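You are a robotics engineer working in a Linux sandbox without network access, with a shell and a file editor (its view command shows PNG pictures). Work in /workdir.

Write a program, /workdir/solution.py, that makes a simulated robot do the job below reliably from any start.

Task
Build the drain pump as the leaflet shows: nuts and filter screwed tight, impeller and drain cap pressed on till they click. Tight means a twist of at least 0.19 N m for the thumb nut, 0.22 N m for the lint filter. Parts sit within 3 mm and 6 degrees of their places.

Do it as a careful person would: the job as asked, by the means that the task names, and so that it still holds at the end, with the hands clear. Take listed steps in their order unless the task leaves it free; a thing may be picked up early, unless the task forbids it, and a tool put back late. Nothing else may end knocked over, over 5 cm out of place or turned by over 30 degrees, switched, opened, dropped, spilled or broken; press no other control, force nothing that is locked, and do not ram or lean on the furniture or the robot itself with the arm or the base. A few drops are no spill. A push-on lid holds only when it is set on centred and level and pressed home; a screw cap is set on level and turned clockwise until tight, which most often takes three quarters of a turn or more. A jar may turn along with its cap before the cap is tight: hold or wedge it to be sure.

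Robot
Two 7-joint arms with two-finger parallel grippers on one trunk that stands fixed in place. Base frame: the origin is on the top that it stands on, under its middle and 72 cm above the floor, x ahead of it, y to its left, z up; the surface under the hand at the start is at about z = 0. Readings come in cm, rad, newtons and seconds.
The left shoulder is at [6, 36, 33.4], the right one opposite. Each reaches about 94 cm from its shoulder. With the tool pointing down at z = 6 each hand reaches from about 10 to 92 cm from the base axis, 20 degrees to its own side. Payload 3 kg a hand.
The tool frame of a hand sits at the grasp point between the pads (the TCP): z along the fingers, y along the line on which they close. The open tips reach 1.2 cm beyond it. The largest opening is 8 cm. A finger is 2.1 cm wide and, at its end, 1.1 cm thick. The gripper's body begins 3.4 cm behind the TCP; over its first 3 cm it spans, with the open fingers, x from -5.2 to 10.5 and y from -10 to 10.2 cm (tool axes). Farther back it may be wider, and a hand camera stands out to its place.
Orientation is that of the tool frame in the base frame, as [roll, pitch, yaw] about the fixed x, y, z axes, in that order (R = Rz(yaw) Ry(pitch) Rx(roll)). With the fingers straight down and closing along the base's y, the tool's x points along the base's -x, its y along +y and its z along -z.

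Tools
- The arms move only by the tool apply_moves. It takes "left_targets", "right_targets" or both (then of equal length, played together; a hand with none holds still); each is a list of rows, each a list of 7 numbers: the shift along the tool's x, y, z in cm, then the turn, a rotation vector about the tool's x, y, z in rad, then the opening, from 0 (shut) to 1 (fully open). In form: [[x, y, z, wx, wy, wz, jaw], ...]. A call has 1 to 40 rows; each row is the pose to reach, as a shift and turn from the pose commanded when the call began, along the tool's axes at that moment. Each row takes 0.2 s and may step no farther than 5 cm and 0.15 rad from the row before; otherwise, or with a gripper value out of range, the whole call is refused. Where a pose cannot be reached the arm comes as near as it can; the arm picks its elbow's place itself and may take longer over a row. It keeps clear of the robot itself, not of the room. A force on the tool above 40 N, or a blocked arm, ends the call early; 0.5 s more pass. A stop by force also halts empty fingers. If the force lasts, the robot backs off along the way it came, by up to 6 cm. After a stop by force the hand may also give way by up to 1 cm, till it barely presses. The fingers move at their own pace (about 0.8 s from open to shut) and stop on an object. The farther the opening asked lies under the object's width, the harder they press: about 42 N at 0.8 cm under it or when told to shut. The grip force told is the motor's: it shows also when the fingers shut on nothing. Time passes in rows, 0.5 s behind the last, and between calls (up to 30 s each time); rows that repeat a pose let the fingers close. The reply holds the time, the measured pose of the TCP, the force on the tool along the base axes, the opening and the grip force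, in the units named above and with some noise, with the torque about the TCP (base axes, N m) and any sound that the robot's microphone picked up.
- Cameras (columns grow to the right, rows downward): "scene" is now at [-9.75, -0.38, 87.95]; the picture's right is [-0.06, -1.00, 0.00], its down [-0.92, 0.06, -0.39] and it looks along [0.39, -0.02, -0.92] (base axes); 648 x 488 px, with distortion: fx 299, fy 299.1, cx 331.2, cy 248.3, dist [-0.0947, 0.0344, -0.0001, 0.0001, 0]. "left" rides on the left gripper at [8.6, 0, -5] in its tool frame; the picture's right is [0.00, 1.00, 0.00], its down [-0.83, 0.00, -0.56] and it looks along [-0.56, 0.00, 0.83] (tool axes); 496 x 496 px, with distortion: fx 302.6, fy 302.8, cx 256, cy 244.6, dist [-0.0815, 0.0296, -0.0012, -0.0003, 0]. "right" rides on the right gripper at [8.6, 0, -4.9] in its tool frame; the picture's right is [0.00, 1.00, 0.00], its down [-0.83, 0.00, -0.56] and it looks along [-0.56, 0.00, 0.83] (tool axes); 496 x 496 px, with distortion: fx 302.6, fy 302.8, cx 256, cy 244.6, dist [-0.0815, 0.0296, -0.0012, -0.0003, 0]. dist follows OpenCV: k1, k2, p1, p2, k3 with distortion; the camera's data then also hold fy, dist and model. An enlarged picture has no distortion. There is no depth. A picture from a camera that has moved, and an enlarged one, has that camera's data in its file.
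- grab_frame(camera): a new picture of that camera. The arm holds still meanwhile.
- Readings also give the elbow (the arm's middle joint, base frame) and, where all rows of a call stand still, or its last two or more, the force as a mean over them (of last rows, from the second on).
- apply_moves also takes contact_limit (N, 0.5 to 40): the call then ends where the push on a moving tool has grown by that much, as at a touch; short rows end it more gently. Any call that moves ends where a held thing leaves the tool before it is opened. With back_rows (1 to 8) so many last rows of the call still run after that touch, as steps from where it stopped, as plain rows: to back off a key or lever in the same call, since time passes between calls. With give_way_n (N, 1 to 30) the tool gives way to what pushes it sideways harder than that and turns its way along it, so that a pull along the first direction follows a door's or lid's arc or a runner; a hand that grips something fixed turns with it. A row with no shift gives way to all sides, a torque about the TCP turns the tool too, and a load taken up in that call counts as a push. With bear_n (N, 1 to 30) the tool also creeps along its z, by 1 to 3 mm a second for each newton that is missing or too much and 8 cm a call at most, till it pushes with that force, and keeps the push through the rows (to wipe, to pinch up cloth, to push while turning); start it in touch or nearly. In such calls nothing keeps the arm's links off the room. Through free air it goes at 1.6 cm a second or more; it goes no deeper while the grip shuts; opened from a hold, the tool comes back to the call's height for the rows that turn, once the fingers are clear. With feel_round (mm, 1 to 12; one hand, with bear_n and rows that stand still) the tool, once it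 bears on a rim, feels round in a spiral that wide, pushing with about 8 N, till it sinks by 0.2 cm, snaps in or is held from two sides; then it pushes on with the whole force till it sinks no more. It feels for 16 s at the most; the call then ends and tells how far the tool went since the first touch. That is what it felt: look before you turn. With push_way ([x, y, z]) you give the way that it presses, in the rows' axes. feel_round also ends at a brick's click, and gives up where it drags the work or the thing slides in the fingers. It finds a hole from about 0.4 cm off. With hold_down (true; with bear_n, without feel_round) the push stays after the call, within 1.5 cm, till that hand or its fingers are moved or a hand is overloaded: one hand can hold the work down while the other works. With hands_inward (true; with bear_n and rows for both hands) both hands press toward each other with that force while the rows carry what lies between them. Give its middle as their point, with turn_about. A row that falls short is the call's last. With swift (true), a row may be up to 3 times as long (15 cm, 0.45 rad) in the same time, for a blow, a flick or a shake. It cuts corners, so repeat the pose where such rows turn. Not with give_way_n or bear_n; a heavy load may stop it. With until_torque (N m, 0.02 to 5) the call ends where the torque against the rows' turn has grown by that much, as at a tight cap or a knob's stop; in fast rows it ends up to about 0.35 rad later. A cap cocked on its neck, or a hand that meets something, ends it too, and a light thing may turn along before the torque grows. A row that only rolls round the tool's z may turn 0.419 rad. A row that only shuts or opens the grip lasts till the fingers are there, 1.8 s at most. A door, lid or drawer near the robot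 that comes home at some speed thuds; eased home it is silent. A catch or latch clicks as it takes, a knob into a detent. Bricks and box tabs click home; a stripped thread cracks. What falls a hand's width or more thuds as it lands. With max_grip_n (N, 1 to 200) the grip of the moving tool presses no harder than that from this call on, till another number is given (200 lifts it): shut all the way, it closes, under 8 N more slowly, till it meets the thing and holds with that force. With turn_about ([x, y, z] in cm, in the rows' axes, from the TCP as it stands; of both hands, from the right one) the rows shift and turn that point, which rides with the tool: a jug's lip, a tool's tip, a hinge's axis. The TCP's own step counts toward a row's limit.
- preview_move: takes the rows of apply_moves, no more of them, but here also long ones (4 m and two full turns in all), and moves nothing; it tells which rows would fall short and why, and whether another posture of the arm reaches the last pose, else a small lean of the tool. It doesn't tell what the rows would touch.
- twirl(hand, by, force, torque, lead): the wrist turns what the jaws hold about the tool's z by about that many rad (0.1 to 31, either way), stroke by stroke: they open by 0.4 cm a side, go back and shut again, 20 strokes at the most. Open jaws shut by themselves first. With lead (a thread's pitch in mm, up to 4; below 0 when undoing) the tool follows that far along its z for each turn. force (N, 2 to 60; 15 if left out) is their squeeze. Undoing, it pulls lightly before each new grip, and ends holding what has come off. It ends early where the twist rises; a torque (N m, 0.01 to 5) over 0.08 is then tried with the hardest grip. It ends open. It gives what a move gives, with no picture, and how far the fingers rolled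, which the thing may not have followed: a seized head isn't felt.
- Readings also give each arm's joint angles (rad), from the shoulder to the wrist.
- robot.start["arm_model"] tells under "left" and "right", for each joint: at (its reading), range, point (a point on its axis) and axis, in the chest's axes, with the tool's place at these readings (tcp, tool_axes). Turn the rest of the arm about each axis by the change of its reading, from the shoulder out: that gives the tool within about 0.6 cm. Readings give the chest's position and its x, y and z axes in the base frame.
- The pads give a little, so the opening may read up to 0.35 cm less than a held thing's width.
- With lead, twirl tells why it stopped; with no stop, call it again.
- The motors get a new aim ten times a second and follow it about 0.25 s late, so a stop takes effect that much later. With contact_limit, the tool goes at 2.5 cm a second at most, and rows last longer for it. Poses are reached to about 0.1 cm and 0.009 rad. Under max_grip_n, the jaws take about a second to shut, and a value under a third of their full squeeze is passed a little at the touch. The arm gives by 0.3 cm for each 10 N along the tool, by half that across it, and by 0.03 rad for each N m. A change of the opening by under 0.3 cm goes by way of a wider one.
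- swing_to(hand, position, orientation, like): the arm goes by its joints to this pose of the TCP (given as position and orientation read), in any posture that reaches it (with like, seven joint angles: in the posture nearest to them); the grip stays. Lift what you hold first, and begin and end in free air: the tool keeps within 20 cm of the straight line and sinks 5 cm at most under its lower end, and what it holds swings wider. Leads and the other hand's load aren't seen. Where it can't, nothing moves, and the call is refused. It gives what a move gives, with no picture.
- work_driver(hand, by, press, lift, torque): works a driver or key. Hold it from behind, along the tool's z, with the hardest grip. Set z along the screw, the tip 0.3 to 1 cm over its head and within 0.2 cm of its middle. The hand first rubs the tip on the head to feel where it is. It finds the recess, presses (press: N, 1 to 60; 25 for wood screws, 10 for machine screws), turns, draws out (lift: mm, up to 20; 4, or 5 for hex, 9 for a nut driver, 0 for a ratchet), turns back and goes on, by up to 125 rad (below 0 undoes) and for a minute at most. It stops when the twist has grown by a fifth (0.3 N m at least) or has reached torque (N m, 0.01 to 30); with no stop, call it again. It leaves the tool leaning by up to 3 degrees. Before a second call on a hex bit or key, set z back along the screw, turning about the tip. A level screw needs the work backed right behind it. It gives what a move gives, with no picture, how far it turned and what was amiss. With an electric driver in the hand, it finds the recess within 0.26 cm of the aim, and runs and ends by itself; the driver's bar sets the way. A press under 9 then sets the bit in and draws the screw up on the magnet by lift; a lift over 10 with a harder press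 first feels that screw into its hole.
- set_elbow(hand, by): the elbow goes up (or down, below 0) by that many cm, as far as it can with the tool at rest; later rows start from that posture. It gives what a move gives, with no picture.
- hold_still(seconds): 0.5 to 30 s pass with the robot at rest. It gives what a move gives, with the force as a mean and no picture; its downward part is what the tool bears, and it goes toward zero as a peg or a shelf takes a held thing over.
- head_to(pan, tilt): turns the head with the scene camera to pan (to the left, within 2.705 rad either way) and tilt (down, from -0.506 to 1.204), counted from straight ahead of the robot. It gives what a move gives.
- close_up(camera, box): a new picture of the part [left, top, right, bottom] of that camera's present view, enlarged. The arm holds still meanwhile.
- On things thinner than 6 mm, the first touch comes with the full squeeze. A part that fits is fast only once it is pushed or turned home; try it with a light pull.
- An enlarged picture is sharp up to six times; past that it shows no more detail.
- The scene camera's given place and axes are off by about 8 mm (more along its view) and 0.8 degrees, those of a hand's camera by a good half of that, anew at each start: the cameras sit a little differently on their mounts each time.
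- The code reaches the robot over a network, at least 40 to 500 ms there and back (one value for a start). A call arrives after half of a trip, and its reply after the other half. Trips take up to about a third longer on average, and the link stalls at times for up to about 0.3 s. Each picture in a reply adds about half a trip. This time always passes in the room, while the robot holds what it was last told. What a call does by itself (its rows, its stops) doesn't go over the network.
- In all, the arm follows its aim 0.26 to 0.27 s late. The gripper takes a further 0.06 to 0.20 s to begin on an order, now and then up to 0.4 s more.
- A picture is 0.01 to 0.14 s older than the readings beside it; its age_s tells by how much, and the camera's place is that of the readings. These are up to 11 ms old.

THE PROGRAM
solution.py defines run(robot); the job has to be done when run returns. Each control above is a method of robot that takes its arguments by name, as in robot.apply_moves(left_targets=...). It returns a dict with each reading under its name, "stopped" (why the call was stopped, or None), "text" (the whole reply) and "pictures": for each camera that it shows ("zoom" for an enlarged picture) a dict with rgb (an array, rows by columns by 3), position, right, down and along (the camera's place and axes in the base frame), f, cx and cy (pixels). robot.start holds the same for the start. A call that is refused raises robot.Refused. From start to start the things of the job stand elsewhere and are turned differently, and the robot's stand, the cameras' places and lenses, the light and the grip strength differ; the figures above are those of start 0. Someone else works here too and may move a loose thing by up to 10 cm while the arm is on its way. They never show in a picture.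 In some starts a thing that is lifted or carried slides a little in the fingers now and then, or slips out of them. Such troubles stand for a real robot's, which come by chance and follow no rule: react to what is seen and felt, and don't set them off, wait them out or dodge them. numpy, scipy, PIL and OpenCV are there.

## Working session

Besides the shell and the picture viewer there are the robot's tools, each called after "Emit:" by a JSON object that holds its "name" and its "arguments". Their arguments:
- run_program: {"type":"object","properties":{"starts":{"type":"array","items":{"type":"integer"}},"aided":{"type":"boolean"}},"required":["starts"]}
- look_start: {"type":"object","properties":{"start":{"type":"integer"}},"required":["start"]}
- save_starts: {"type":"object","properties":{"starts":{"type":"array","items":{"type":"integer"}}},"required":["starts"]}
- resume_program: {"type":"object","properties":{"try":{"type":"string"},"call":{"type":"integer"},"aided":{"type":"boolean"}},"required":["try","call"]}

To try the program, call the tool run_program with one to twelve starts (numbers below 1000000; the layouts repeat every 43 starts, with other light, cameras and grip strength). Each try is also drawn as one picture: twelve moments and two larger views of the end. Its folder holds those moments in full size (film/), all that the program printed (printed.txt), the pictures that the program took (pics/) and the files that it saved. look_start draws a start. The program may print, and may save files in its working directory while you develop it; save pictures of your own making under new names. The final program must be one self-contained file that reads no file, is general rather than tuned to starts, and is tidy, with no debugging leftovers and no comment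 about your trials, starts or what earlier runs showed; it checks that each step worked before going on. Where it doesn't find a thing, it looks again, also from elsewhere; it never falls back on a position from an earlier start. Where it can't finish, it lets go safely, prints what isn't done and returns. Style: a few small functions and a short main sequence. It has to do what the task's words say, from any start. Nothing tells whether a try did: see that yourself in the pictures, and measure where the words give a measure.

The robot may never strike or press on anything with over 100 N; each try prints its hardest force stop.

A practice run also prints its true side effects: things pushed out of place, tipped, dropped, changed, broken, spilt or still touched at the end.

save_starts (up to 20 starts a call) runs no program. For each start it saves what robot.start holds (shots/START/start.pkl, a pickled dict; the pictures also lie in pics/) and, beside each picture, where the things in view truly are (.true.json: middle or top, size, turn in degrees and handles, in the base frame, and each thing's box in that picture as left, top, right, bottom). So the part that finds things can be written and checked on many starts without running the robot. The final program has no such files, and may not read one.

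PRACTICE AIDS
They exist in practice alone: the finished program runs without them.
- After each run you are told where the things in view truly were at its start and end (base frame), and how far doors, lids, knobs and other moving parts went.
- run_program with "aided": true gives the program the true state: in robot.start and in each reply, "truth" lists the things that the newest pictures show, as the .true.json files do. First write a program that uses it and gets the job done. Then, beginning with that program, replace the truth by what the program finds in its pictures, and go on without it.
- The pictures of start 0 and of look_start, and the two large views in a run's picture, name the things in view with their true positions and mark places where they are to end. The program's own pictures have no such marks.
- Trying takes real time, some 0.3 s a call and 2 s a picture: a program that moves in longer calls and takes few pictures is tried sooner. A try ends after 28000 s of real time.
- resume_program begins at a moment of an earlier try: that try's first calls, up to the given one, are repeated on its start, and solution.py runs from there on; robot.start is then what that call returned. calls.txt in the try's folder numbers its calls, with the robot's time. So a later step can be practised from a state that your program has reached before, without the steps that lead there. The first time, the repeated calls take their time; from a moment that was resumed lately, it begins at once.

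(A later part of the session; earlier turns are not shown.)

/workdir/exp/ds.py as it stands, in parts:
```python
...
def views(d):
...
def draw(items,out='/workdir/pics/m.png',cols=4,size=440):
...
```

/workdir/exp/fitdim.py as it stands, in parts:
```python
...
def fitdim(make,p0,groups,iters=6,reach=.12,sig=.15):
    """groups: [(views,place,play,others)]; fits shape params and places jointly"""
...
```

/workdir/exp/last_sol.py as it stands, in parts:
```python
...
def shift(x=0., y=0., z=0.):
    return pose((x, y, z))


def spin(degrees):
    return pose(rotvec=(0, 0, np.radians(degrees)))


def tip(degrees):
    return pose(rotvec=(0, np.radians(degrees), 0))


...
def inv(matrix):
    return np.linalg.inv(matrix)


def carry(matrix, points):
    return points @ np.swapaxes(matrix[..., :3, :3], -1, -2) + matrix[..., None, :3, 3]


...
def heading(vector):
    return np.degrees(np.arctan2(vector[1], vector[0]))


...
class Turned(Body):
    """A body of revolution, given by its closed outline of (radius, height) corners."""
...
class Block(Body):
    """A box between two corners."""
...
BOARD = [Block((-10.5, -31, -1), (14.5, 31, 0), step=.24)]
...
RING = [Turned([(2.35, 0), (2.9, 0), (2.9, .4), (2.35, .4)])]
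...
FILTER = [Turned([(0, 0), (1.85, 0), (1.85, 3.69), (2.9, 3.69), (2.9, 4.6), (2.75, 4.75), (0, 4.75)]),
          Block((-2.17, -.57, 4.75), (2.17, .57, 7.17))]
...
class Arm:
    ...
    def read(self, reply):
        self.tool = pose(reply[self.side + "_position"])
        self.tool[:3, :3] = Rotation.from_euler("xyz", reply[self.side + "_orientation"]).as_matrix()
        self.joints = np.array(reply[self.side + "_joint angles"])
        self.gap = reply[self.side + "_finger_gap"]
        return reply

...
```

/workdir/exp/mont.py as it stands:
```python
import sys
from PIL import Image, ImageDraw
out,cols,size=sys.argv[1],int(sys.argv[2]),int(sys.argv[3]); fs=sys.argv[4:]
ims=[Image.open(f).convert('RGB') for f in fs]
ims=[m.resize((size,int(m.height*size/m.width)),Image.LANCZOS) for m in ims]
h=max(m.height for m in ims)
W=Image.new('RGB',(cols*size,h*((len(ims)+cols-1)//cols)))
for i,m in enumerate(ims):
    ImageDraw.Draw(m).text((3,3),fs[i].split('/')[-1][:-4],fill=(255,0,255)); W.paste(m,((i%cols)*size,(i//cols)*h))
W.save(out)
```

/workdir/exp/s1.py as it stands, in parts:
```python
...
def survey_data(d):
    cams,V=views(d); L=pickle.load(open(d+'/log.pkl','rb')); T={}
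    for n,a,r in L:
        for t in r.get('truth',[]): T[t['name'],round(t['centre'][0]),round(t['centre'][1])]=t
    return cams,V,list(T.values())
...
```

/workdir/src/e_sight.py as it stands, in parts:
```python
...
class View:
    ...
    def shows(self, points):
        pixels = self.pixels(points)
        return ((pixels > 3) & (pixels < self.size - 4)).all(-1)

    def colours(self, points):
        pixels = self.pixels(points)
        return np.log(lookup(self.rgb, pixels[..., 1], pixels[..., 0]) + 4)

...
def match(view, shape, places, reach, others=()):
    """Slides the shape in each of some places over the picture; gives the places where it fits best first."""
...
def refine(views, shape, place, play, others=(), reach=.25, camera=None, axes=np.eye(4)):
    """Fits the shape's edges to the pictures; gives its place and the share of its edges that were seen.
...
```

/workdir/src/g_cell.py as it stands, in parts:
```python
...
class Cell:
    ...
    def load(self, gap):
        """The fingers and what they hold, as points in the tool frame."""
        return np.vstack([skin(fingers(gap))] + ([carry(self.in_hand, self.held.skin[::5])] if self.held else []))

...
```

```bash
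cd /workdir && for f in dev truthy res lg fake fk1 ds s1 s3 s4 fitdim e14; do echo "#### $f"; cat exp/$f.py; done
```

```text
#### dev


# ---- dev only: logs every call and reply, checkpoints, resume
import pickle as _pk, time as _tm, traceback as _tb, base64 as _b64, zlib as _zl, builtins as _bi
class _Log:
    def __init__(s,robot):
        s._r=robot; s.clock=0; s.start=robot.start; s.Refused=robot.Refused; s.n=0; s.reading=robot.start
        if _RESUME:
            s.start=dict(_RESUME['start']); s.start['pictures']={k:dict(v,rgb=np.zeros((488,648,3) if k=='scene' else (496,496,3),np.uint8)) for k,v in s.start['pictures'].items()}; s.n=_RESUME['n']; s.reading=_RESUME['reading']
        s.log=[('start',{},s._strip(s.start))]
    def _strip(s,r):
        r=dict(r)
        if 'pictures' in r: r['pictures']={k:{a:b for a,b in v.items() if a!='rgb'} for k,v in r['pictures'].items()}
        return r
    def __getattr__(s,n):
        def call(**kw):
            try: r=getattr(s._r,n)(**kw)
            except s.Refused as e: s.n+=1; s.log.append((n,kw,{'refused':str(e)})); raise
            s.n+=1; s.log.append((n,kw,s._strip(r))); s.last=r
            if 'clock' in r: s.clock=r['clock']; s.reading=s._strip(r)
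            return r
        return call
    def note(s,*a): s.log.append(('note',a,{}))
_RESUME=_pk.loads(_zl.decompress(_b64.b64decode(_STATE))) if '_STATE' in globals() else None
def _state(cell):
    return dict(n=cell.robot.n,reading=cell.robot.reading,motor=cell.motor,board=cell.board,leaflet=cell.leaflet,arm=cell.arm and cell.arm.side,
        parts=[(p.place,p.mounted) for p in cell.parts],errors=[c.error for c in[*cell.cameras.values(),cell.scene]],mounts=[c.mount for c in[*cell.cameras.values(),cell.scene]],openings=[a.opening for a in cell.arms],
        held=cell.held and cell.parts.index(cell.held),in_hand=cell.in_hand)
def _restore(cell,S):
    cell.motor,cell.board,cell.leaflet,cell.in_hand=S['motor'],S['board'],S['leaflet'],S['in_hand']; cell.held=None if S['held'] is None else cell.parts[S['held']]
    for p,(a,b) in zip(cell.parts,S['parts']): p.place,p.mounted=a,b
    for c,e,m in zip([*cell.cameras.values(),cell.scene],S['errors'],S['mounts']): c.error,c.mount=e,m
    for a,o in zip(cell.arms,S['openings']):
        a.opening=o; a.read(S['reading'])
        if a.side==S['arm']: cell.arm=a
def checkpoint(cell,name): cell.robot.note('state',name,_state(cell)); print('#',cell.robot.n,name,'t',cell.robot.clock)
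_prepare,_install,_run=prepare,install,run
def prepare(cell):
    if _RESUME: _restore(cell,_RESUME)
    else: _prepare(cell)
def install(cell,part):
    if not part.mounted: checkpoint(cell,part.name); _install(cell,part)
def run(robot):
    np.set_printoptions(precision=2,suppress=True,linewidth=170)
    lg=_Log(robot); t=_tm.time()
    try: _run(lg)
    except Exception: print(_tb.format_exc()[-500:])
    _pk.dump(lg.log,open('log.pkl','wb')); print('calls',lg.n,'clock',lg.clock,'real',round(_tm.time()-t),'cpu',round(_tm.process_time()))
#### truthy


# ---- dev only: survey from the true state
def truth_survey(cell):
    robot=cell.robot
    robot.head_to(pan=0,tilt=1.166); r=robot.grab_frame(camera='scene')
    truth=list({(t['name'],round(t['centre'][0]/2) if 'nut' in t['name'] else 0):t for t in r['truth']+robot.start.get('truth',[])}.values())
    NAMES={'magnet rotor':'rotor','brass bearing':'bearing','shaft seal':'shaft seal','impeller':'impeller','red housing seal':'red seal','pump housing':'housing','thumb nut':'nut','green filter seal':'green seal','lint filter':'filter','drain cap':'drain cap'}
    for t in truth:
        c=np.array(t['centre'])
        if 'leaflet' in t['name']: cell.leaflet=shift(c[0],c[1],0)@spin(t['yaw']+90)
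        if 'red' in t['name']: cell.motor=cell.board=shift(c[0]-3,c[1]-21.5,1)
        for p in cell.parts:
            if p.place is None and p.name.endswith(NAMES.get(t['name'],'?')):
                p.place=pose(c)@spin(t['yaw']+90)@pose(-p.middle); break
def show(reply,arm,what=''):
    s=arm.side; print('  ',what,'z %.2f'%arm.tool[2,3],'F',reply.get(s+'_mean force',reply[s+'_force']),'M',reply[s+'_moment'],'gap',arm.gap,(reply['stopped'] or '')[:200].split('): ')[-1].split('; the comm')[0],{k:v for k,v in reply.items() if not k.startswith(('left','right','chest','head','stopped')) and k not in('clock','stopped','text','pictures','truth')})
def rel(cell,P): 
    Q=inv(cell.motor)@P; return '%s tilt %.1f'%(Q[:3,3],angle(Q[:3,2],UP))
#### res
"""python3 exp/res.py RUN NAME [k [call [patch]]] -> exp/state.py (embed before dev.py); prints the call number"""
import sys,pickle,base64,zlib,glob
d=glob.glob(f'/workdir/runs/{sys.argv[1]}*')[0]; L=pickle.load(open(d+'/log.pkl','rb'))
i,S=[(i,a[2]) for i,(n,a,r) in enumerate(L) if n=='note' and a[0]=='state' and a[1]==sys.argv[2]][int(sys.argv[3]) if len(sys.argv)>3 else 0]
if len(sys.argv)>4:
    for n,a,r in L[i:]:
        if n!='note' and S['n']<int(sys.argv[4]):
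            S['n']+=1
            if 'clock' in r: S['reading']=r
if len(sys.argv)>5: exec(sys.argv[5])
S['start']={k:v for k,v in L[0][2].items() if k!='truth'}; S['reading']={k:v for k,v in S['reading'].items() if k not in('truth','text','pictures')}
open('/workdir/exp/state.py','w').write('\n_STATE=%r\n'%base64.b64encode(zlib.compress(pickle.dumps(S)))); print(d.split('/')[-1],'call',S['n'])
#### lg
"""python3 exp/lg.py RUN from to : compact log"""
import sys,pickle,glob,numpy as np
d=glob.glob(f'/workdir/runs/{sys.argv[1]}*')[0]; L=pickle.load(open(d+'/log.pkl','rb'))
a,b=int(sys.argv[2]),int(sys.argv[3]); n=0
for e in L:
    if e[0]=='note' and e[1][0]=='state': n=e[1][2]['n']; break
    n-=0
k=None
for name,kw,r in L[1:]:
    if name=='note':
        if kw[0]=='state': k=kw[2]['n']; 
        if k is not None and a<=k<=b: print('--',kw[0],kw[1] if kw[0]=='state' else '')
        continue
    k=(k or 0)+1
    if not a<=k<=b: continue
    s=kw.get('hand') or ('left' if 'left_targets' in kw else 'right' if 'right_targets' in kw else None)
    o={x:y for x,y in kw.items() if x not in('left_targets','right_targets','hand','position','orientation','like','box')}
    if 'refused' in r: print(k,name,'REFUSED',r['refused'][:150]); continue
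    if s: print(k,name[:5],s[0],len(kw.get(s+'_targets',[])),r['clock'],r[s+'_position'],np.round(np.degrees(r[s+'_orientation'])).astype(int).tolist(),'F',r[s+'_force'],'g',r[s+'_finger_gap'],('q',np.round(r[s+'_joint angles'],2).tolist()) if len(sys.argv)>4 else '',o or '',(r['stopped'] or '')[-90:])
    else: print(k,name,o)
#### fake
"""kinematic fake robot for offline checks: python3 exp/fake.py LAYOUT"""
import sys,pickle,json,glob,numpy as np
from scipy.spatial.transform import Rotation
G={}; exec(compile(open('solution.py').read(),'solution.py','exec'),G)
class Fake:
    class Refused(Exception): pass
    def __init__(s,n):
        s.start=pickle.load(open(f'shots/{n}/start.pkl','rb')); s.state={k:v for k,v in s.start.items() if k not in('pictures','arm_model')}
        d=json.load(open(f'shots/{n}/pics/000_scene.true.json')); s.truth=d if isinstance(d,list) else d['things']
        s.arms={k:G['Arm'](s,k) for k in('left','right')}
    def put(s,k,T,q,dt):
        a=s.arms[k]; a.tool,a.joints=T,q; s.state['clock']+=dt
        s.state.update({k+'_position':T[:3,3].tolist(),k+'_orientation':Rotation.from_matrix(T[:3,:3]).as_euler('xyz').tolist(),k+'_joint angles':list(q)}); return dict(s.state,stopped=None)
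    def swing_to(s,hand,position,orientation,like):
        T=G['pose'](position,Rotation.from_euler('xyz',orientation).as_rotvec()); return s.put(hand,T,np.array(like),1+np.abs(np.array(like)-s.arms[hand].joints).max()*1.4)
    def apply_moves(s,**kw):
        k='left' if 'left_targets' in kw else 'right'; rows=kw[k+'_targets']; r=rows[-1]; a=s.arms[k]; s.state[k+"_finger_gap"]=max(8*r[6],1); T=a.tool@G['pose'](r[:3],r[3:6])
        return s.put(k,T,s.ik(a,T),.7+.2*len(rows))
    def ik(s,a,T):
        q,ok=a.solve(T[None],a.joints)
        if not ok[0] and (G['norm'](a.chain(q)[0][0,:3,3]-T[:3,3])>.3 or (q[0]<a.limits[:,0]).any() or (q[0]>a.limits[:,1]).any()): print('!! row unreachable',a.side,T[:3,3],q)
        return q[0]
    def twirl(s,**kw): return dict(s.state,stopped='twist')
    def hold_still(s,**kw): return dict(s.state,stopped=None)
    def head_to(s,**kw): return dict(s.state)
    def grab_frame(s,camera): return dict(pictures={camera:s.start['pictures'][camera]},truth=s.truth)
    def close_up(s,camera,box): return dict(pictures={'zoom':s.start['pictures'][camera]},truth=s.truth)
if __name__=='__main__':
    for n in sys.argv[1:]: print('layout',n); G['run'](Fake(n))
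#### fk1
import sys; sys.argv=['x']; exec(open('/workdir/exp/fake.py').read())
G['calibrate']=lambda v,m:(m,1); G['locate']=lambda *a:1; G['refine']=lambda v,s,p,*a,**k:(p,1)
G['Cell'].check=lambda s,r:None
f=Fake(1)
if G['_RESUME']:
    f.state.update(G['_RESUME']['reading']); [a.read(f.state) for a in f.arms.values()]
G['run'](f)
#### ds
"""dev helpers: load logged runs as Views"""
import pickle,glob,sys,time,json; sys.path.insert(0,'/workdir/exp')
from PIL import Image
G={}
exec(compile(''.join(open(f).read() for f in sorted(glob.glob('/workdir/src/[a-y]_*.py'))),'src','exec'),globals())
np.set_printoptions(precision=2,suppress=True,linewidth=170)
def load_run(d):
    L=pickle.load(open(d+'/log.pkl','rb')); files=sorted(glob.glob(d+'/pics/*.png')); k=3
    for n in L[0][2].get('pictures',{}): L[0][2]['pictures'][n]['rgb']=np.array(Image.open(f'{d}/pics/000_{n}.png').convert('RGB')) if glob.glob(f'{d}/pics/000_{n}.png') else np.zeros((488,648,3) if n=='scene' else (496,496,3),np.uint8)
    files=[f for f in files if '/000_' not in f]; k=len(files)-sum(len(r.get('pictures',{})) for n,a,r in L[1:])
    for n,a,r in L[1:]:
        for name,p in r.get('pictures',{}).items(): p['rgb']=np.array(Image.open(files[k]).convert('RGB')); p['file']=files[k].split('/')[-1]; k+=1
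    return L
class Stub: pass
def views(d):
    L=load_run(d); rb=Stub(); rb.start=L[0][2]; arms={s:Arm(rb,s) for s in('left','right')}
    cams={s:Camera(rb,s,arms[s]) for s in arms}; cams['scene']=Camera(rb,'scene'); out=[]; note=None; state=None
    for n,a,r in L[1:]:
        if n=='note':
            note=a if a[0]=='snap' else note
            if a[0]=='state':
                state=a[2]; note=(0,a[1]); [x.read(state['reading']) for x in arms.values()]
                for k,e in zip(('left','right','scene'),state['errors']): cams[k].error=e
        elif 'clock' in r: [x.read(r) for x in arms.values()]
        if n=='close_up':
            v=View(r['pictures']['zoom'],cams[a['camera']]); v.name=note[1] if note and a['camera']!='scene' else 'scene'; v.truth=r.get('truth',[]); v.file=r['pictures']['zoom']['file']; v.state=state; v.tool=v.camera.arm and v.camera.arm.tool; v.gap=v.camera.arm and v.camera.arm.gap; v.raw=r['pictures']['zoom']['rgb']; out.append(v)
    return cams,out
def draw(items,out='/workdir/pics/m.png',cols=4,size=440):
    ims=[]
    for v,things,label in items:
        k=size/v.rgb.shape[1]; im=cv2.resize((255*(v.rgb/255.)**.7).astype(np.uint8),None,fx=k,fy=k,interpolation=cv2.INTER_AREA if k<1 else cv2.INTER_CUBIC)[:size]
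        im=np.vstack([im,np.zeros((size-len(im),size,3),np.uint8)])
        for t in things:
            for u in (v.outline(*t)[1]+.5)*k-.5: cv2.circle(im,tuple(np.round(u*16).astype(int).tolist()),14,(0,255,0),-1,cv2.LINE_AA,4)
        cv2.putText(im,label,(3,14),0,.45,(255,0,255)); ims.append(im)
    while len(ims)%cols: ims.append(ims[0]*0)
    cv2.imwrite(out,np.vstack([np.hstack(ims[i:i+cols]) for i in range(0,len(ims),cols)])[...,::-1])
def calib(cams,V,M0,pr=True):
    Ms={}
    for s in('left','right'):
        W=[v for v in V if v.name=='motor' and v.camera.name==s]
        if not W: continue
        t=time.time(); Ms[s],sc=calibrate(W,M0)
        if pr: print(s,Ms[s][:3,3],round(heading(Ms[s][:3,0]),2),'score',round(sc,2),cams[s].error[:3,3],np.degrees(rotvec(cams[s].error)),round(time.time()-t,1))
    return Ms
#### s1
exec(open('/workdir/exp/ds.py').read())
NAMES={'magnet rotor':'rotor','brass bearing':'bearing','shaft seal':'shaft seal','impeller':'impeller','red housing seal':'red seal','pump housing':'housing','thumb nut':'nut','green filter seal':'green seal','lint filter':'filter','drain cap':'drain cap'}
def survey_data(d):
    cams,V=views(d); L=pickle.load(open(d+'/log.pkl','rb')); T={}
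    for n,a,r in L:
        for t in r.get('truth',[]): T[t['name'],round(t['centre'][0]),round(t['centre'][1])]=t
    return cams,V,list(T.values())
if __name__=='__main__':
  for d in sorted(glob.glob('runs/028_start*')):
    cams,V,T=survey_data(d); t0=time.time()
    red=[t for t in T if 'red' in t['name']][0]['centre']; true=np.array([red[0]-3,red[1]-21.5]); lf=[t for t in T if 'leaflet' in t['name']][0]
    guesses=[shift(x,y,1) for x in(22,30,38) for y in range(-20,21,8)]
    M=match(V[1],MOTOR,guesses,5)[0]; M=match(V[1],MOTOR,[M@spin(a) for a in range(-9,10,3)],1.5)[0]
    M,s=refine(V[:3],MOTOR,M,[1,1,0,0,0,.05],moved(COILS,M),.6); t1=time.time()
    B=match(V[1],BOARD+RAILS+CUP,[M],8)[0]
    B,sb=refine(V[:3],BOARD+RAILS+CUP,B,[1,1,0,0,0,.05],(),1.,cams['scene']); M,s=refine(V[:3],MOTOR,M,[1,1,0,0,0,.05],moved(COILS,M),.6); t2=time.time()
    F=match(V[3],LEAFLET,[shift(x,y)@spin(a) for x in(58,) for y in(-20,0,20) for a in(-4,0,4)],11)[0]; F,sf=refine(V[3:],LEAFLET,F,[2,2,0,0,0,.1],(),2.)
    print(d[-8:],'motor',M[:2,3]-true,'%.1f %.2f'%(heading(M[:3,0]),s),'board',(B-M)[:2,3],'%.1f %.2f'%(heading(B[:3,0]),sb),'leaf',F[:2,3]-lf['centre'][:2]-(M[:2,3]-true),'%.1f %.2f'%(heading(F[:3,0])-lf['yaw']-90,sf),'t %.1f %.1f %.1f'%(t1-t0,t2-t1,time.time()-t2))
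#### s3
exec(open('/workdir/exp/s1.py').read().split('if __name__')[0])
def make_cell(d):
    cams,V,T=survey_data(d); rb=Stub(); rb.start=load_run(d)[0][2]; cell=Cell(rb); cell.scene=cams['scene']; it=iter([V[1],V[2],V[0],V[3]])
    cell.scene.aim=lambda p:None; cell.scene.look=lambda *a:next(it)
    W=survey(cell); red=[t for t in T if 'red' in t['name']][0]['centre']; true=shift(red[0]-3,red[1]-21.5,1)
    D=true@inv(cell.motor); cell.scene.error=inv(W[0].told)@D@W[0].place; cell.board=D@cell.board; cell.leaflet=D@cell.leaflet; cell.motor=true
    return cell,W,T
def truth_of(part,T): return [np.array(t['centre']) for t in T if part.name.endswith(NAMES.get(t['name'],'?'))]
if __name__=='__main__':
  for d in sorted(glob.glob('runs/028_start*'))[int(sys.argv[1]):int(sys.argv[2])]:
    t0=time.time(); cell,W,T=make_cell(d); lf=[t for t in T if 'leaflet' in t['name']][0]
    print(d[-8:],'board',(cell.board-cell.motor)[:2,3],'%.1f'%heading(cell.board[:3,0]),'leaf',cell.leaflet[:2,3]-lf['centre'][:2],'%.1f'%(heading(cell.leaflet[:3,0])-lf['yaw']-90),'t %.1f'%(time.time()-t0))
    for part in cell.parts:
        if part.name=='right nut': continue
        t0=time.time(); S=sightings(cell,part,W); tr=truth_of(part,T); t1=time.time(); out=''; seen=[]
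        for b,spot,v in S:
            if any(norm(spot-x)<1.5 for x in seen): continue
            seen.append(spot); dist=min([norm((spot-c)[:2]) for c in tr]+[99])
            P,s=locate(cell,part,[v],spot,1+part.girth[2]/3,(0,))
            out+=' | %s%.2f d%.1f s%.2f e%.1f'%('*' if dist<3 else ' ',b,min(dist,9.9),s,min([norm(part.centre(P)-c) for c in tr]+[9.9]))
            if len(seen)>3: break
        print('  %-11s'%part.name,'t%.1f %.1f'%(t1-t0,time.time()-t1),out)
#### s4
exec(open('/workdir/exp/ds.py').read())
cams,V=views('runs/027_start1'); F={v.file[:3]:v for v in V}
import itertools
def ring(ri,ro,h,ci,co): return [Turned([(ri+ci,0),(ro-co,0),(ro,co),(ro,h-co),(ro-co,h),(ri+ci,h),(ri,h-ci),(ri,ci)])] 
items=[]
for k,P in(('264',None),('424',None),('253',shift(33.46,33.44,1.8)),('416',shift(41.03,36.97,1.8))):
    v=F[k]; P=v.tool@v.state['in_hand'] if P is None else P
    P,s=refine([v],RING,P,[.3,.3,.3,.1,.1,0]); items.append((v,[(RING,P)],k+' %.2f'%s))
draw(items,cols=2,size=800)
#### fitdim
exec(open('/workdir/exp/ds.py').read())
def fitdim(make,p0,groups,iters=6,reach=.12,sig=.15):
    """groups: [(views,place,play,others)]; fits shape params and places jointly"""
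    p=np.array(p0,float); P=[g[1] for g in groups]; ch=np.zeros((len(groups),6))
    circ=Turned.circle
    Turned.circle=staticmethod(lambda r,h:(lambda a:np.stack([np.c_[r*np.cos(a),r*np.sin(a),0*a+h],np.c_[-np.sin(a),np.cos(a),0*a]],1))(np.linspace(0,2*np.pi,60,endpoint=False)))
    global line; l0=line
    line=lambda s,e: np.stack([s+(e-s)*((np.arange(10)+.5)/10)[:,None],np.tile(unit(e-s),(10,1))],1)
    pl=lambda i,c: pose(P[i][:3,3]+c[:3],c[3:])@pose(-P[i][:3,3])@P[i]
    for it in range(iters):
        sh=make(*p); obs=[]
        for i,(W,_,play,others) in enumerate(groups):
            for v in W:
                place=pl(i,ch[i]); eye=carry(inv(place),v.place[:3,3][None])[0]; allp=np.vstack([b.edges(eye) for b in sh])[:,0]
                pts,px,n=v.outline(sh,place,others); idx=np.array([norm(allp-q).argmin() for q in pts])
                sc=v.f/norm(eye); off,st=v.steps(px,n,max(1.5,reach*.7**it*sc)); obs.append((i,v,eye,idx,px+n*off[:,None],n,sc,np.clip((st-1)/4,0,1)))
        def res(x):
            sh=make(*x[:len(p)]); c=x[len(p):].reshape(-1,6); out=[(x[:len(p)]-p0)/sig]
            for i,v,eye,idx,t,n,sc,w in obs: out.append(w*((v.pixels(carry(pl(i,c[i]),np.vstack([b.edges(eye) for b in sh])[idx,0]))-t)*n).sum(1)/(.01*sc+.3))
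            return np.concatenate(out+[(c/(np.array([g[2] for g in groups])+1e-5)).ravel()])
        x=np.r_[p,ch.ravel()]
        for _ in range(2):
            r=res(x); J=np.array([res(x+1e-5*e)-r for e in np.eye(len(x))]).T*1e5; w=1/(1+r**2); w[:len(p)]=1; w[-ch.size:]=1
            x=x-np.linalg.solve(J.T@(J*w[:,None]),J.T@(w*r))
        p,ch=x[:len(p)],x[len(p):].reshape(-1,6)
    Turned.circle=staticmethod(circ); line=l0
    return p,[pl(i,c) for i,c in enumerate(ch)]
#### e14

def prepare(cell): pass
def install(cell,part): pass
def run(robot):
    print('t0',_tm.time()%10000)
    cell=Cell(robot); cell.clear_the_view(); robot.head_to(pan=0,tilt=1.166)
    p=robot.grab_frame(camera='scene')['pictures']['scene']; P=picture_pose(p); cell.scene.mount=P
    for x,y,r in((33,-33,22),(33,0,22),(33,33,22),(58,0,30)): cell.scene.look((x,y,0),r)
    print('t1',_tm.time()%10000)
```

```bash
cd /workdir && cat > exp/s5.py <<'E'
exec(open('/workdir/exp/fitdim.py').read())
cams,V=views('runs/027_start1'); F={v.file[:3]:v for v in V}
print([(v.file[:3],v.name) for v in V])
def ring(ri,ro,h,c): return [Turned([(ri+c,0),(ro-c,0),(ro,c),(ro,h-c),(ro-c,h),(ri+c,h),(ri,h-c),(ri,c)],smooth=(0,1,6,7,3,2))] 
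def ring0(ri,ro,h): return [Turned([(ri,0),(ro,0),(ro,h),(ri,h)])]
for a,b,P in(('264','253',shift(33.46,33.44,1.8)),('424','416',shift(41.03,36.97,1.8))):
    v=F[a]; P1=refine([v],RING,v.tool@v.state['in_hand'],[.3,.3,.3,.1,.1,0])[0]; P2=refine([F[b]],RING,P,[.3,.3,.01,0,0,0])[0]
    for p0 in([2.35,2.9,.4],[2.47,2.9,.4]):
        p,Q=fitdim(ring0,p0,[([v],P1,[.1,.1,.05,.03,.03,0],()),([F[b]],P2,[.2,.2,.01,0,0,0],())]); print(a,p,Q[1][:3,3])
E
python3 exp/s5.py; python3 - <<'E'
import json
d=json.load(open('/workdir/shots/1/pics/000_scene.true.json')); d=d if isinstance(d,list) else d['things']
for t in d: print({k:v for k,v in t.items() if k!='box'})
E
```

```text
[('248', 'red seal'), ('253', 'red seal'), ('264', 'red seal held'), ('265', 'red seal held'), ('267', 'red seal held'), ('272', 'red seal held'), ('276', 'red seal on'), ('278', 'red seal on'), ('281', 'housing'), ('284', 'housing'), ('293', 'housing held'), ('294', 'housing held'), ('296', 'housing held'), ('304', 'housing held'), ('311', 'housing on'), ('313', 'housing on'), ('316', 'left nut'), ('320', 'left nut'), ('329', 'left nut held'), ('330', 'left nut held'), ('332', 'left nut held'), ('340', 'left nut held'), ('343', 'left nut on'), ('346', 'left nut on'), ('349', 'left nut on'), ('351', 'left nut on'), ('355', 'left nut on'), ('357', 'left nut on'), ('361', 'right nut'), ('364', 'right nut'), ('373', 'right nut held'), ('374', 'right nut held'), ('376', 'right nut held'), ('382', 'right nut held'), ('385', 'right nut on'), ('388', 'right nut on'), ('391', 'right nut on'), ('393', 'right nut on'), ('397', 'right nut on'), ('399', 'right nut on'), ('408', 'green seal'), ('412', 'green seal'), ('416', 'green seal'), ('424', 'green seal held'), ('425', 'green seal held'), ('427', 'green seal held'),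 ('435', 'green seal held'), ('440', 'green seal on'), ('442', 'green seal on'), ('445', 'filter'), ('449', 'filter')]
264 [2.32 2.9  0.37] [33.47 33.45  1.8 ]
264 [2.43 2.91 0.37] [33.42 33.44  1.8 ]
424 [2.41 2.91 0.4 ] [41.03 36.99  1.8 ]
424 [2.49 2.96 0.26] [41.16 36.99  1.8 ]
{'name': 'magnet rotor', 'centre': [27.8, -6.4, 4.5], 'size': [2.0, 2.0, 7.0], 'yaw': -141.0, 'tilt': 0, 'foot_top_z': [1.0, 8.0]}
{'name': 'brass bearing', 'centre': [18.4, 6.1, 0.8], 'size': [2.8, 2.8, 1.6], 'yaw': -108.0, 'tilt': 0, 'foot_top_z': [0.0, 1.6]}
{'name': 'shaft seal', 'centre': [18.9, 23.9, 0.5], 'size': [2.2, 2.2, 0.9], 'yaw': -71.0, 'tilt': 0, 'foot_top_z': [0.0, 0.9]}
{'name': 'red housing seal', 'centre': [33.5, 33.5, 2.0], 'size': [5.8, 5.8, 0.4], 'yaw': -90.0, 'tilt': 0, 'foot_top_z': [1.8, 2.2]}
{'name': 'pump housing', 'centre': [38.2, -4.0, 5.1], 'size': [11.2, 10.2, 8.1], 'yaw': -90.0, 'tilt': 0, 'foot_top_z': [1.0, 9.1]}
{'name': 'green filter seal', 'centre': [40.9, 37.0, 2.0], 'size': [5.8, 5.8, 0.4], 'yaw': -90.0, 'tilt': 0, 'foot_top_z': [1.8, 2.2]}
{'name': 'thumb nut', 'centre': [30.0, 0.1, 2.2], 'size': [2.5, 2.5, 2.4], 'yaw': 71.0, 'tilt': 0, 'foot_top_z': [1.0, 3.4]}
{'name': 'thumb nut', 'centre': [19.1, -1.6, 1.2], 'size': [2.5, 2.5, 2.4], 'yaw': 121.0, 'tilt': 0, 'foot_top_z': [0.0, 2.4]}
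{'name': 'impeller', 'centre': [21.7, 11.6, 2.0], 'size': [3.8, 3.8, 1.9], 'yaw': 5.0, 'tilt': 0, 'foot_top_z': [1.0, 2.9]}
{'name': 'lint filter', 'centre': [38.8, -17.1, 4.6], 'size': [5.8, 5.8, 7.2], 'yaw': -19.0, 'tilt': 0, 'foot_top_z': [1.0, 8.2]}
{'name': 'drain cap', 'centre': [26.9, -21.5, 1.0], 'size': [1.8, 1.8, 2.0], 'yaw': -135.0, 'tilt': 0, 'foot_top_z': [0.0, 2.0]}
{'name': 'pump leaflet', 'centre': [60.7, 2.1, 13.3], 'size': [42.0, 19.3, 26.5], 'yaw': -90.0, 'tilt': 0, 'foot_top_z': [0.0, 26.5]}
{'name': 'pump motor', 'centre': [31.7, 12.0, 8.7], 'size': [16.0, 12.0, 15.3], 'yaw': -90.0, 'tilt': 0, 'foot_top_z': [1.0, 16.3]}
{'name': 'blue work board', 'centre': [32.5, 12.0, 1.0], 'size': [62.0, 25.0, 2.0], 'yaw': -90.0, 'tilt': 0, 'foot_top_z': [0.0, 2.0]}
```

```bash
cd /workdir && ls runs/027_start1/pics | head -80 | tr '\n' ' '; python3 exp/mont.py pics/m.png 3 560 runs/027_start1/pics/{253,264,278,416,424,440}_*.png
```

```text
248_zoom.json 248_zoom.png 253_zoom.json 253_zoom.png 264_zoom.json 264_zoom.png 265_zoom.json 265_zoom.png 267_zoom.json 267_zoom.png 272_zoom.json 272_zoom.png 276_zoom.json 276_zoom.png 278_zoom.json 278_zoom.png 281_zoom.json 281_zoom.png 284_zoom.json 284_zoom.png 293_zoom.json 293_zoom.png 294_zoom.json 294_zoom.png 296_zoom.json 296_zoom.png 304_zoom.json 304_zoom.png 311_zoom.json 311_zoom.png 313_zoom.json 313_zoom.png 316_zoom.json 316_zoom.png 320_zoom.json 320_zoom.png 329_zoom.json 329_zoom.png 330_zoom.json 330_zoom.png 332_zoom.json 332_zoom.png 340_zoom.json 340_zoom.png 343_zoom.json 343_zoom.png 346_zoom.json 346_zoom.png 349_zoom.json 349_zoom.png 351_zoom.json 351_zoom.png 355_zoom.json 355_zoom.png 357_zoom.json 357_zoom.png 361_zoom.json 361_zoom.png 364_zoom.json 364_zoom.png 373_zoom.json 373_zoom.png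 374_zoom.json 374_zoom.png 376_zoom.json 376_zoom.png 382_zoom.json 382_zoom.png 385_zoom.json 385_zoom.png 388_zoom.json 388_zoom.png 391_zoom.json 391_zoom.png 393_zoom.json 393_zoom.png 397_zoom.json 397_zoom.png 399_zoom.json 399_zoom.png 
```

View /workdir/pics/m.png

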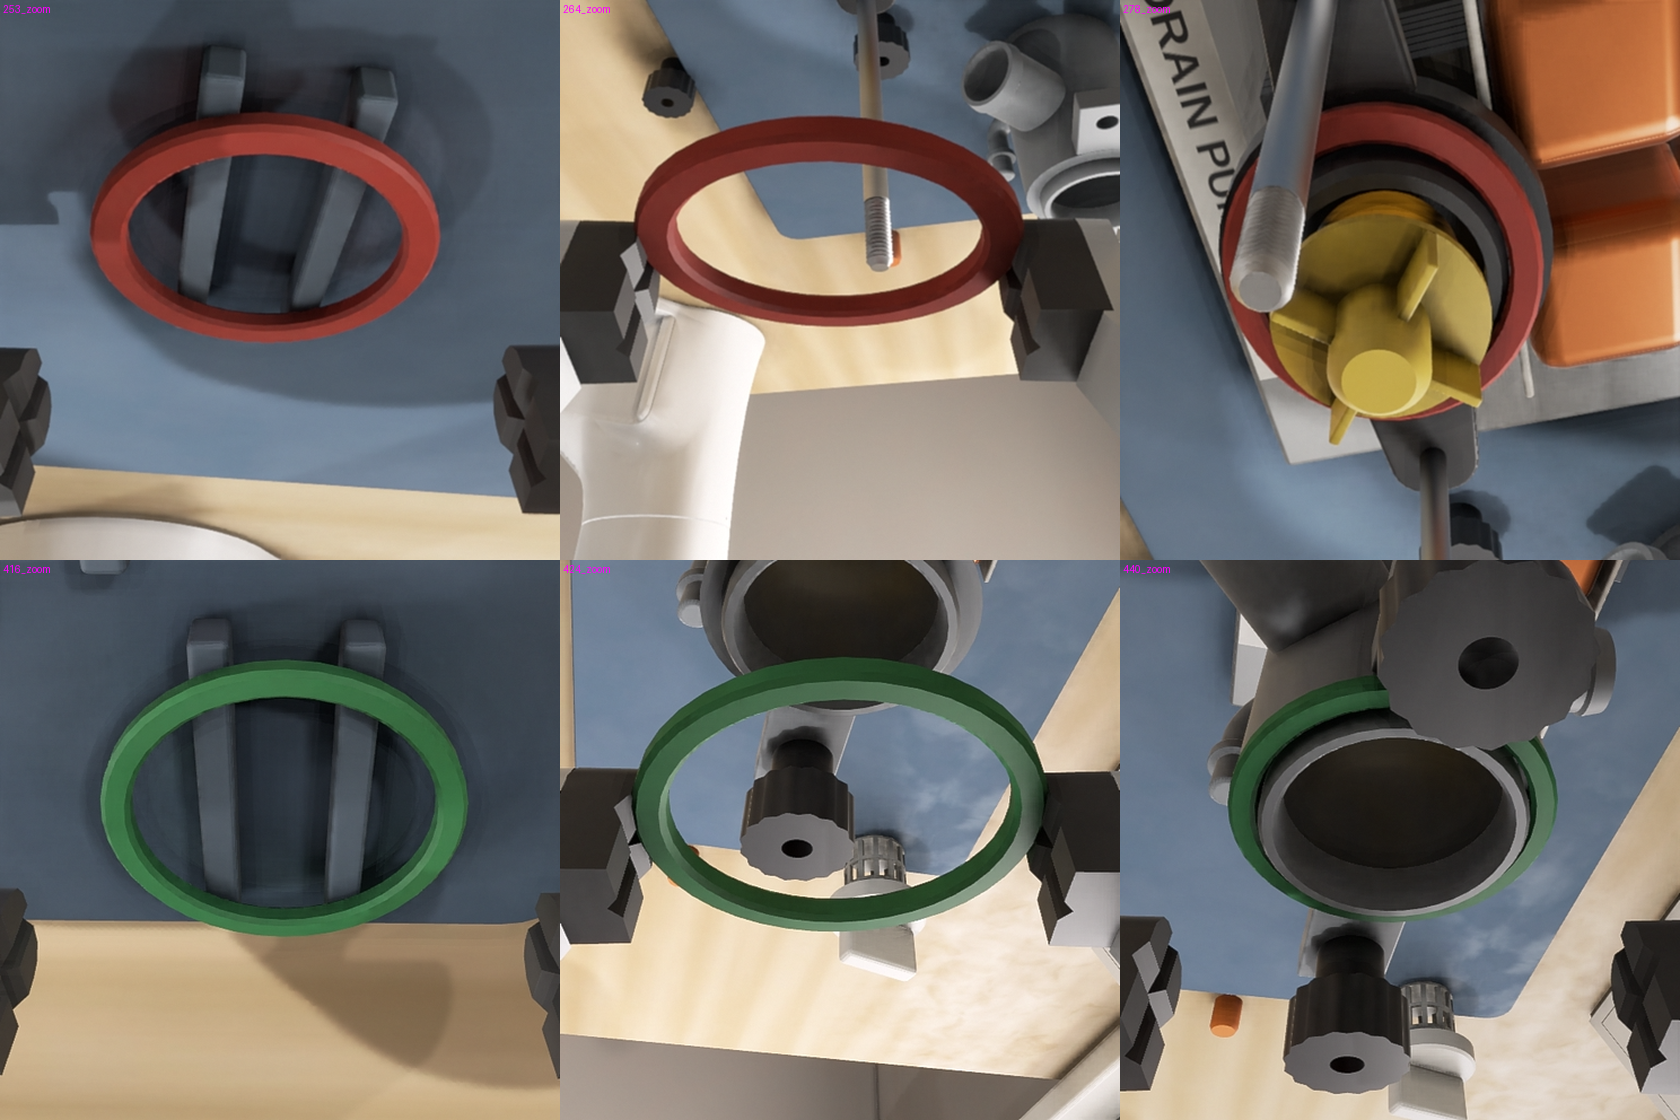

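```bash
cd /workdir && cat > exp/s6.py <<'E'
exec(open('/workdir/exp/fitdim.py').read())
cams,V=views('runs/027_start1'); F={v.file[:3]:v for v in V}
W=[F['445'],F['449']]
P=shift(38.8,-17.1,1)@spin(-19+90)
best=max([refine(W,FILTER,match(W[0],FILTER,[P@spin(a)],1)[0],[.3,.3,.01,0,0,.2]) for a in(0,90)],key=lambda x:x[1]); print(best[0][:3,3],heading(best[0][:3,0]),best[1])
def fl(r,h,R,h2,c,L,w,top): return [Turned([(0, 0), (r, 0), (r, h), (R, h), (R, h2-c), (R-c, h2), (0, h2)]), Block((-L, -w, h2), (L, w, top))]
p,Q=fitdim(fl,[1.85,3.69,2.9,4.75,.15,2.17,.62,7.17],[(W,best[0],[.2,.2,.01,0,0,.1],())],reach=.15); print(p,Q[0][:3,3],heading(Q[0][:3,0]))
draw([(v,[(fl(*p),Q[0])],'') for v in W]+[(v,[],'') for v in W],cols=2,size=700)
E
python3 exp/s6.py; python3 exp/lg.py 027 443 470
```

```text
[ 38.91 -17.14   1.  ] 160.40678681786696 0.6039231709806079
[1.87 3.69 2.9  4.76 0.15 2.19 0.62 7.21] [ 38.92 -17.12   1.01] 160.249368617097
```

View /workdir/pics/m.png

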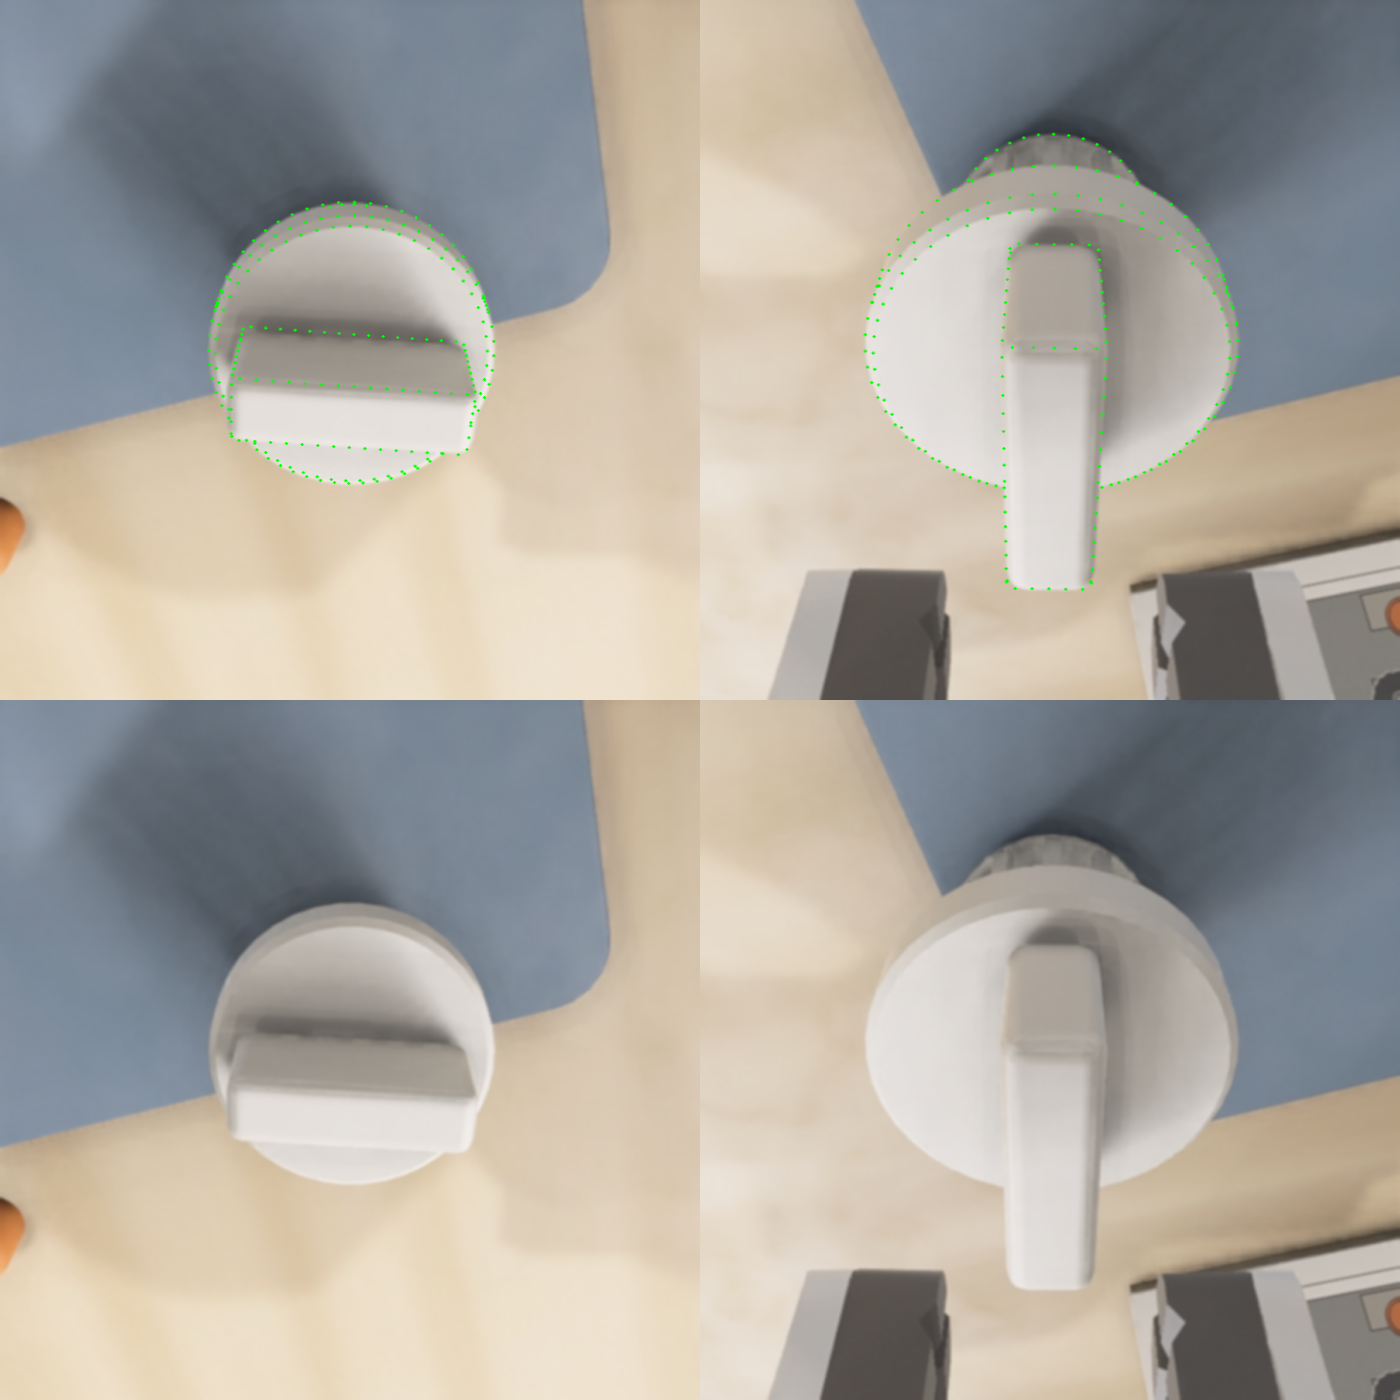

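```bash
cd /workdir && cat > exp/s7.py <<'E'
exec(open('/workdir/exp/s3.py').read().split('if __name__')[0])
for d in sorted(glob.glob('runs/028_start*')):
    cams,V,T=survey_data(d); v=V[3]; lf=[t for t in T if 'leaflet' in t['name']][0]; c=lf['centre']
    red=[t for t in T if 'red' in t['name']][0]['centre']; board=shift(red[0]-3,red[1]-21.5,1)
    table = np.mgrid[12:48, -50:50, 0:1].reshape(3, -1).T; table = table[v.shows(table)]
    loc=carry(inv(board),table); onb=np.minimum(loc - BOARD[0].low, BOARD[0].high - loc)[:, :2].min(1)>0
    light = np.median(v.colours(table) - np.log(np.where(onb[:, None], BLUE, WOOD) + 4), 0)
    out=[]
    for h in(1.5,6,14,24):
        pts=carry(shift(c[0],c[1])@shift(-9.65)@tip(20),np.c_[np.zeros(30),np.linspace(-20,20,30),np.full(30,h)])
        out.append(np.median(np.exp(v.colours(pts)-light),0).astype(int))
    print(d[-8:],c,round(c[0]-red[0]+3,1),round(c[1]-red[1]+21.5,1),lf['yaw'],*out)
E
python3 exp/s7.py
```

```text
Traceback (most recent call last):
  File "/workdir/exp/s7.py", line 1, in <module>
    exec(open('/workdir/exp/s3.py').read().split('if __name__')[0])
    ~~~~^^^^^^^^^^^^^^^^^^^^^^^^^^^^^^^^^^^^^^^^^^^^^^^^^^^^^^^^^^^
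  File "<string>", line 1
    exec(open('/workdir/exp/s1.py').read().split('
                                                 ^
SyntaxError: unterminated string literal (detected at line 1)
```

```bash
cd /workdir && python3 - <<'E'
a=open('exp/s1.py').read().split("if __name__")[0]
b=open('exp/s3.py').read().split("\n",1)[1].split("if __name__")[0]
open('exp/sv.py','w').write(a+b)
E
sed -i '1s/.*/exec(open("\/workdir\/exp\/sv.py").read())/' exp/s7.py; python3 exp/s7.py
```

```text
start100 [61.3, -4.4, 13.3] 30.8 -6.4 -90.0 [190 177 155] [183 172 152] [192 182 162] [207 197 175]
start104 [58.1, 2.4, 13.3] 27.6 0.4 -87.0 [150 142 124] [198 187 164] [211 197 176] [211 199 176]
_start43 [56.1, -6.4, 13.3] 30.6 -8.4 -93.0 [176 164 145] [181 169 150] [185 173 152] [200 186 163]
_start45 [60.3, 1.1, 13.3] 29.8 -5.9 -92.0 [140 138 120] [158 150 124] [134 124 111] [132 126 107]
_start47 [56.9, -2.9, 13.3] 26.4 0.1 -90.0 [163 134 109] [186 175 155] [206 196 176] [205 196 176]
_start52 [57.5, -8.0, 13.3] 27.0 0.0 -90.0 [175 166 148] [192 184 165] [168 144 121] [178 169 146]
_start53 [59.3, -24.5, 13.3] 28.8 -6.5 -88.0 [203 192 173] [138 126 110] [205 192 173] [230 216 195]
_start56 [60.8, -7.2, 13.3] 30.3 -9.2 -90.0 [186 176 155] [194 183 162] [189 179 158] [179 170 150]
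_start60 [59.3, -4.4, 13.3] 28.8 -6.4 -88.0 [174 163 143] [169 158 140] [164 138 121] [206 193 173]
_start89 [58.2, -11.7, 13.3] 27.7 -13.7 -90.0 [117 100  76] [185 166 144] [167 153 135] [179 159 139]
_start94 [60.3, -4.8, 13.3] 29.8 -1.8 -90.0 [182 169 146] [172 156 134] [171 144 123] [192 174 147]
_start98 [60.4, 6.3, 13.3] 29.9 -5.7 -93.0 [185 172 151] [171 161 142] [187 175 154] [185 175 157]
```

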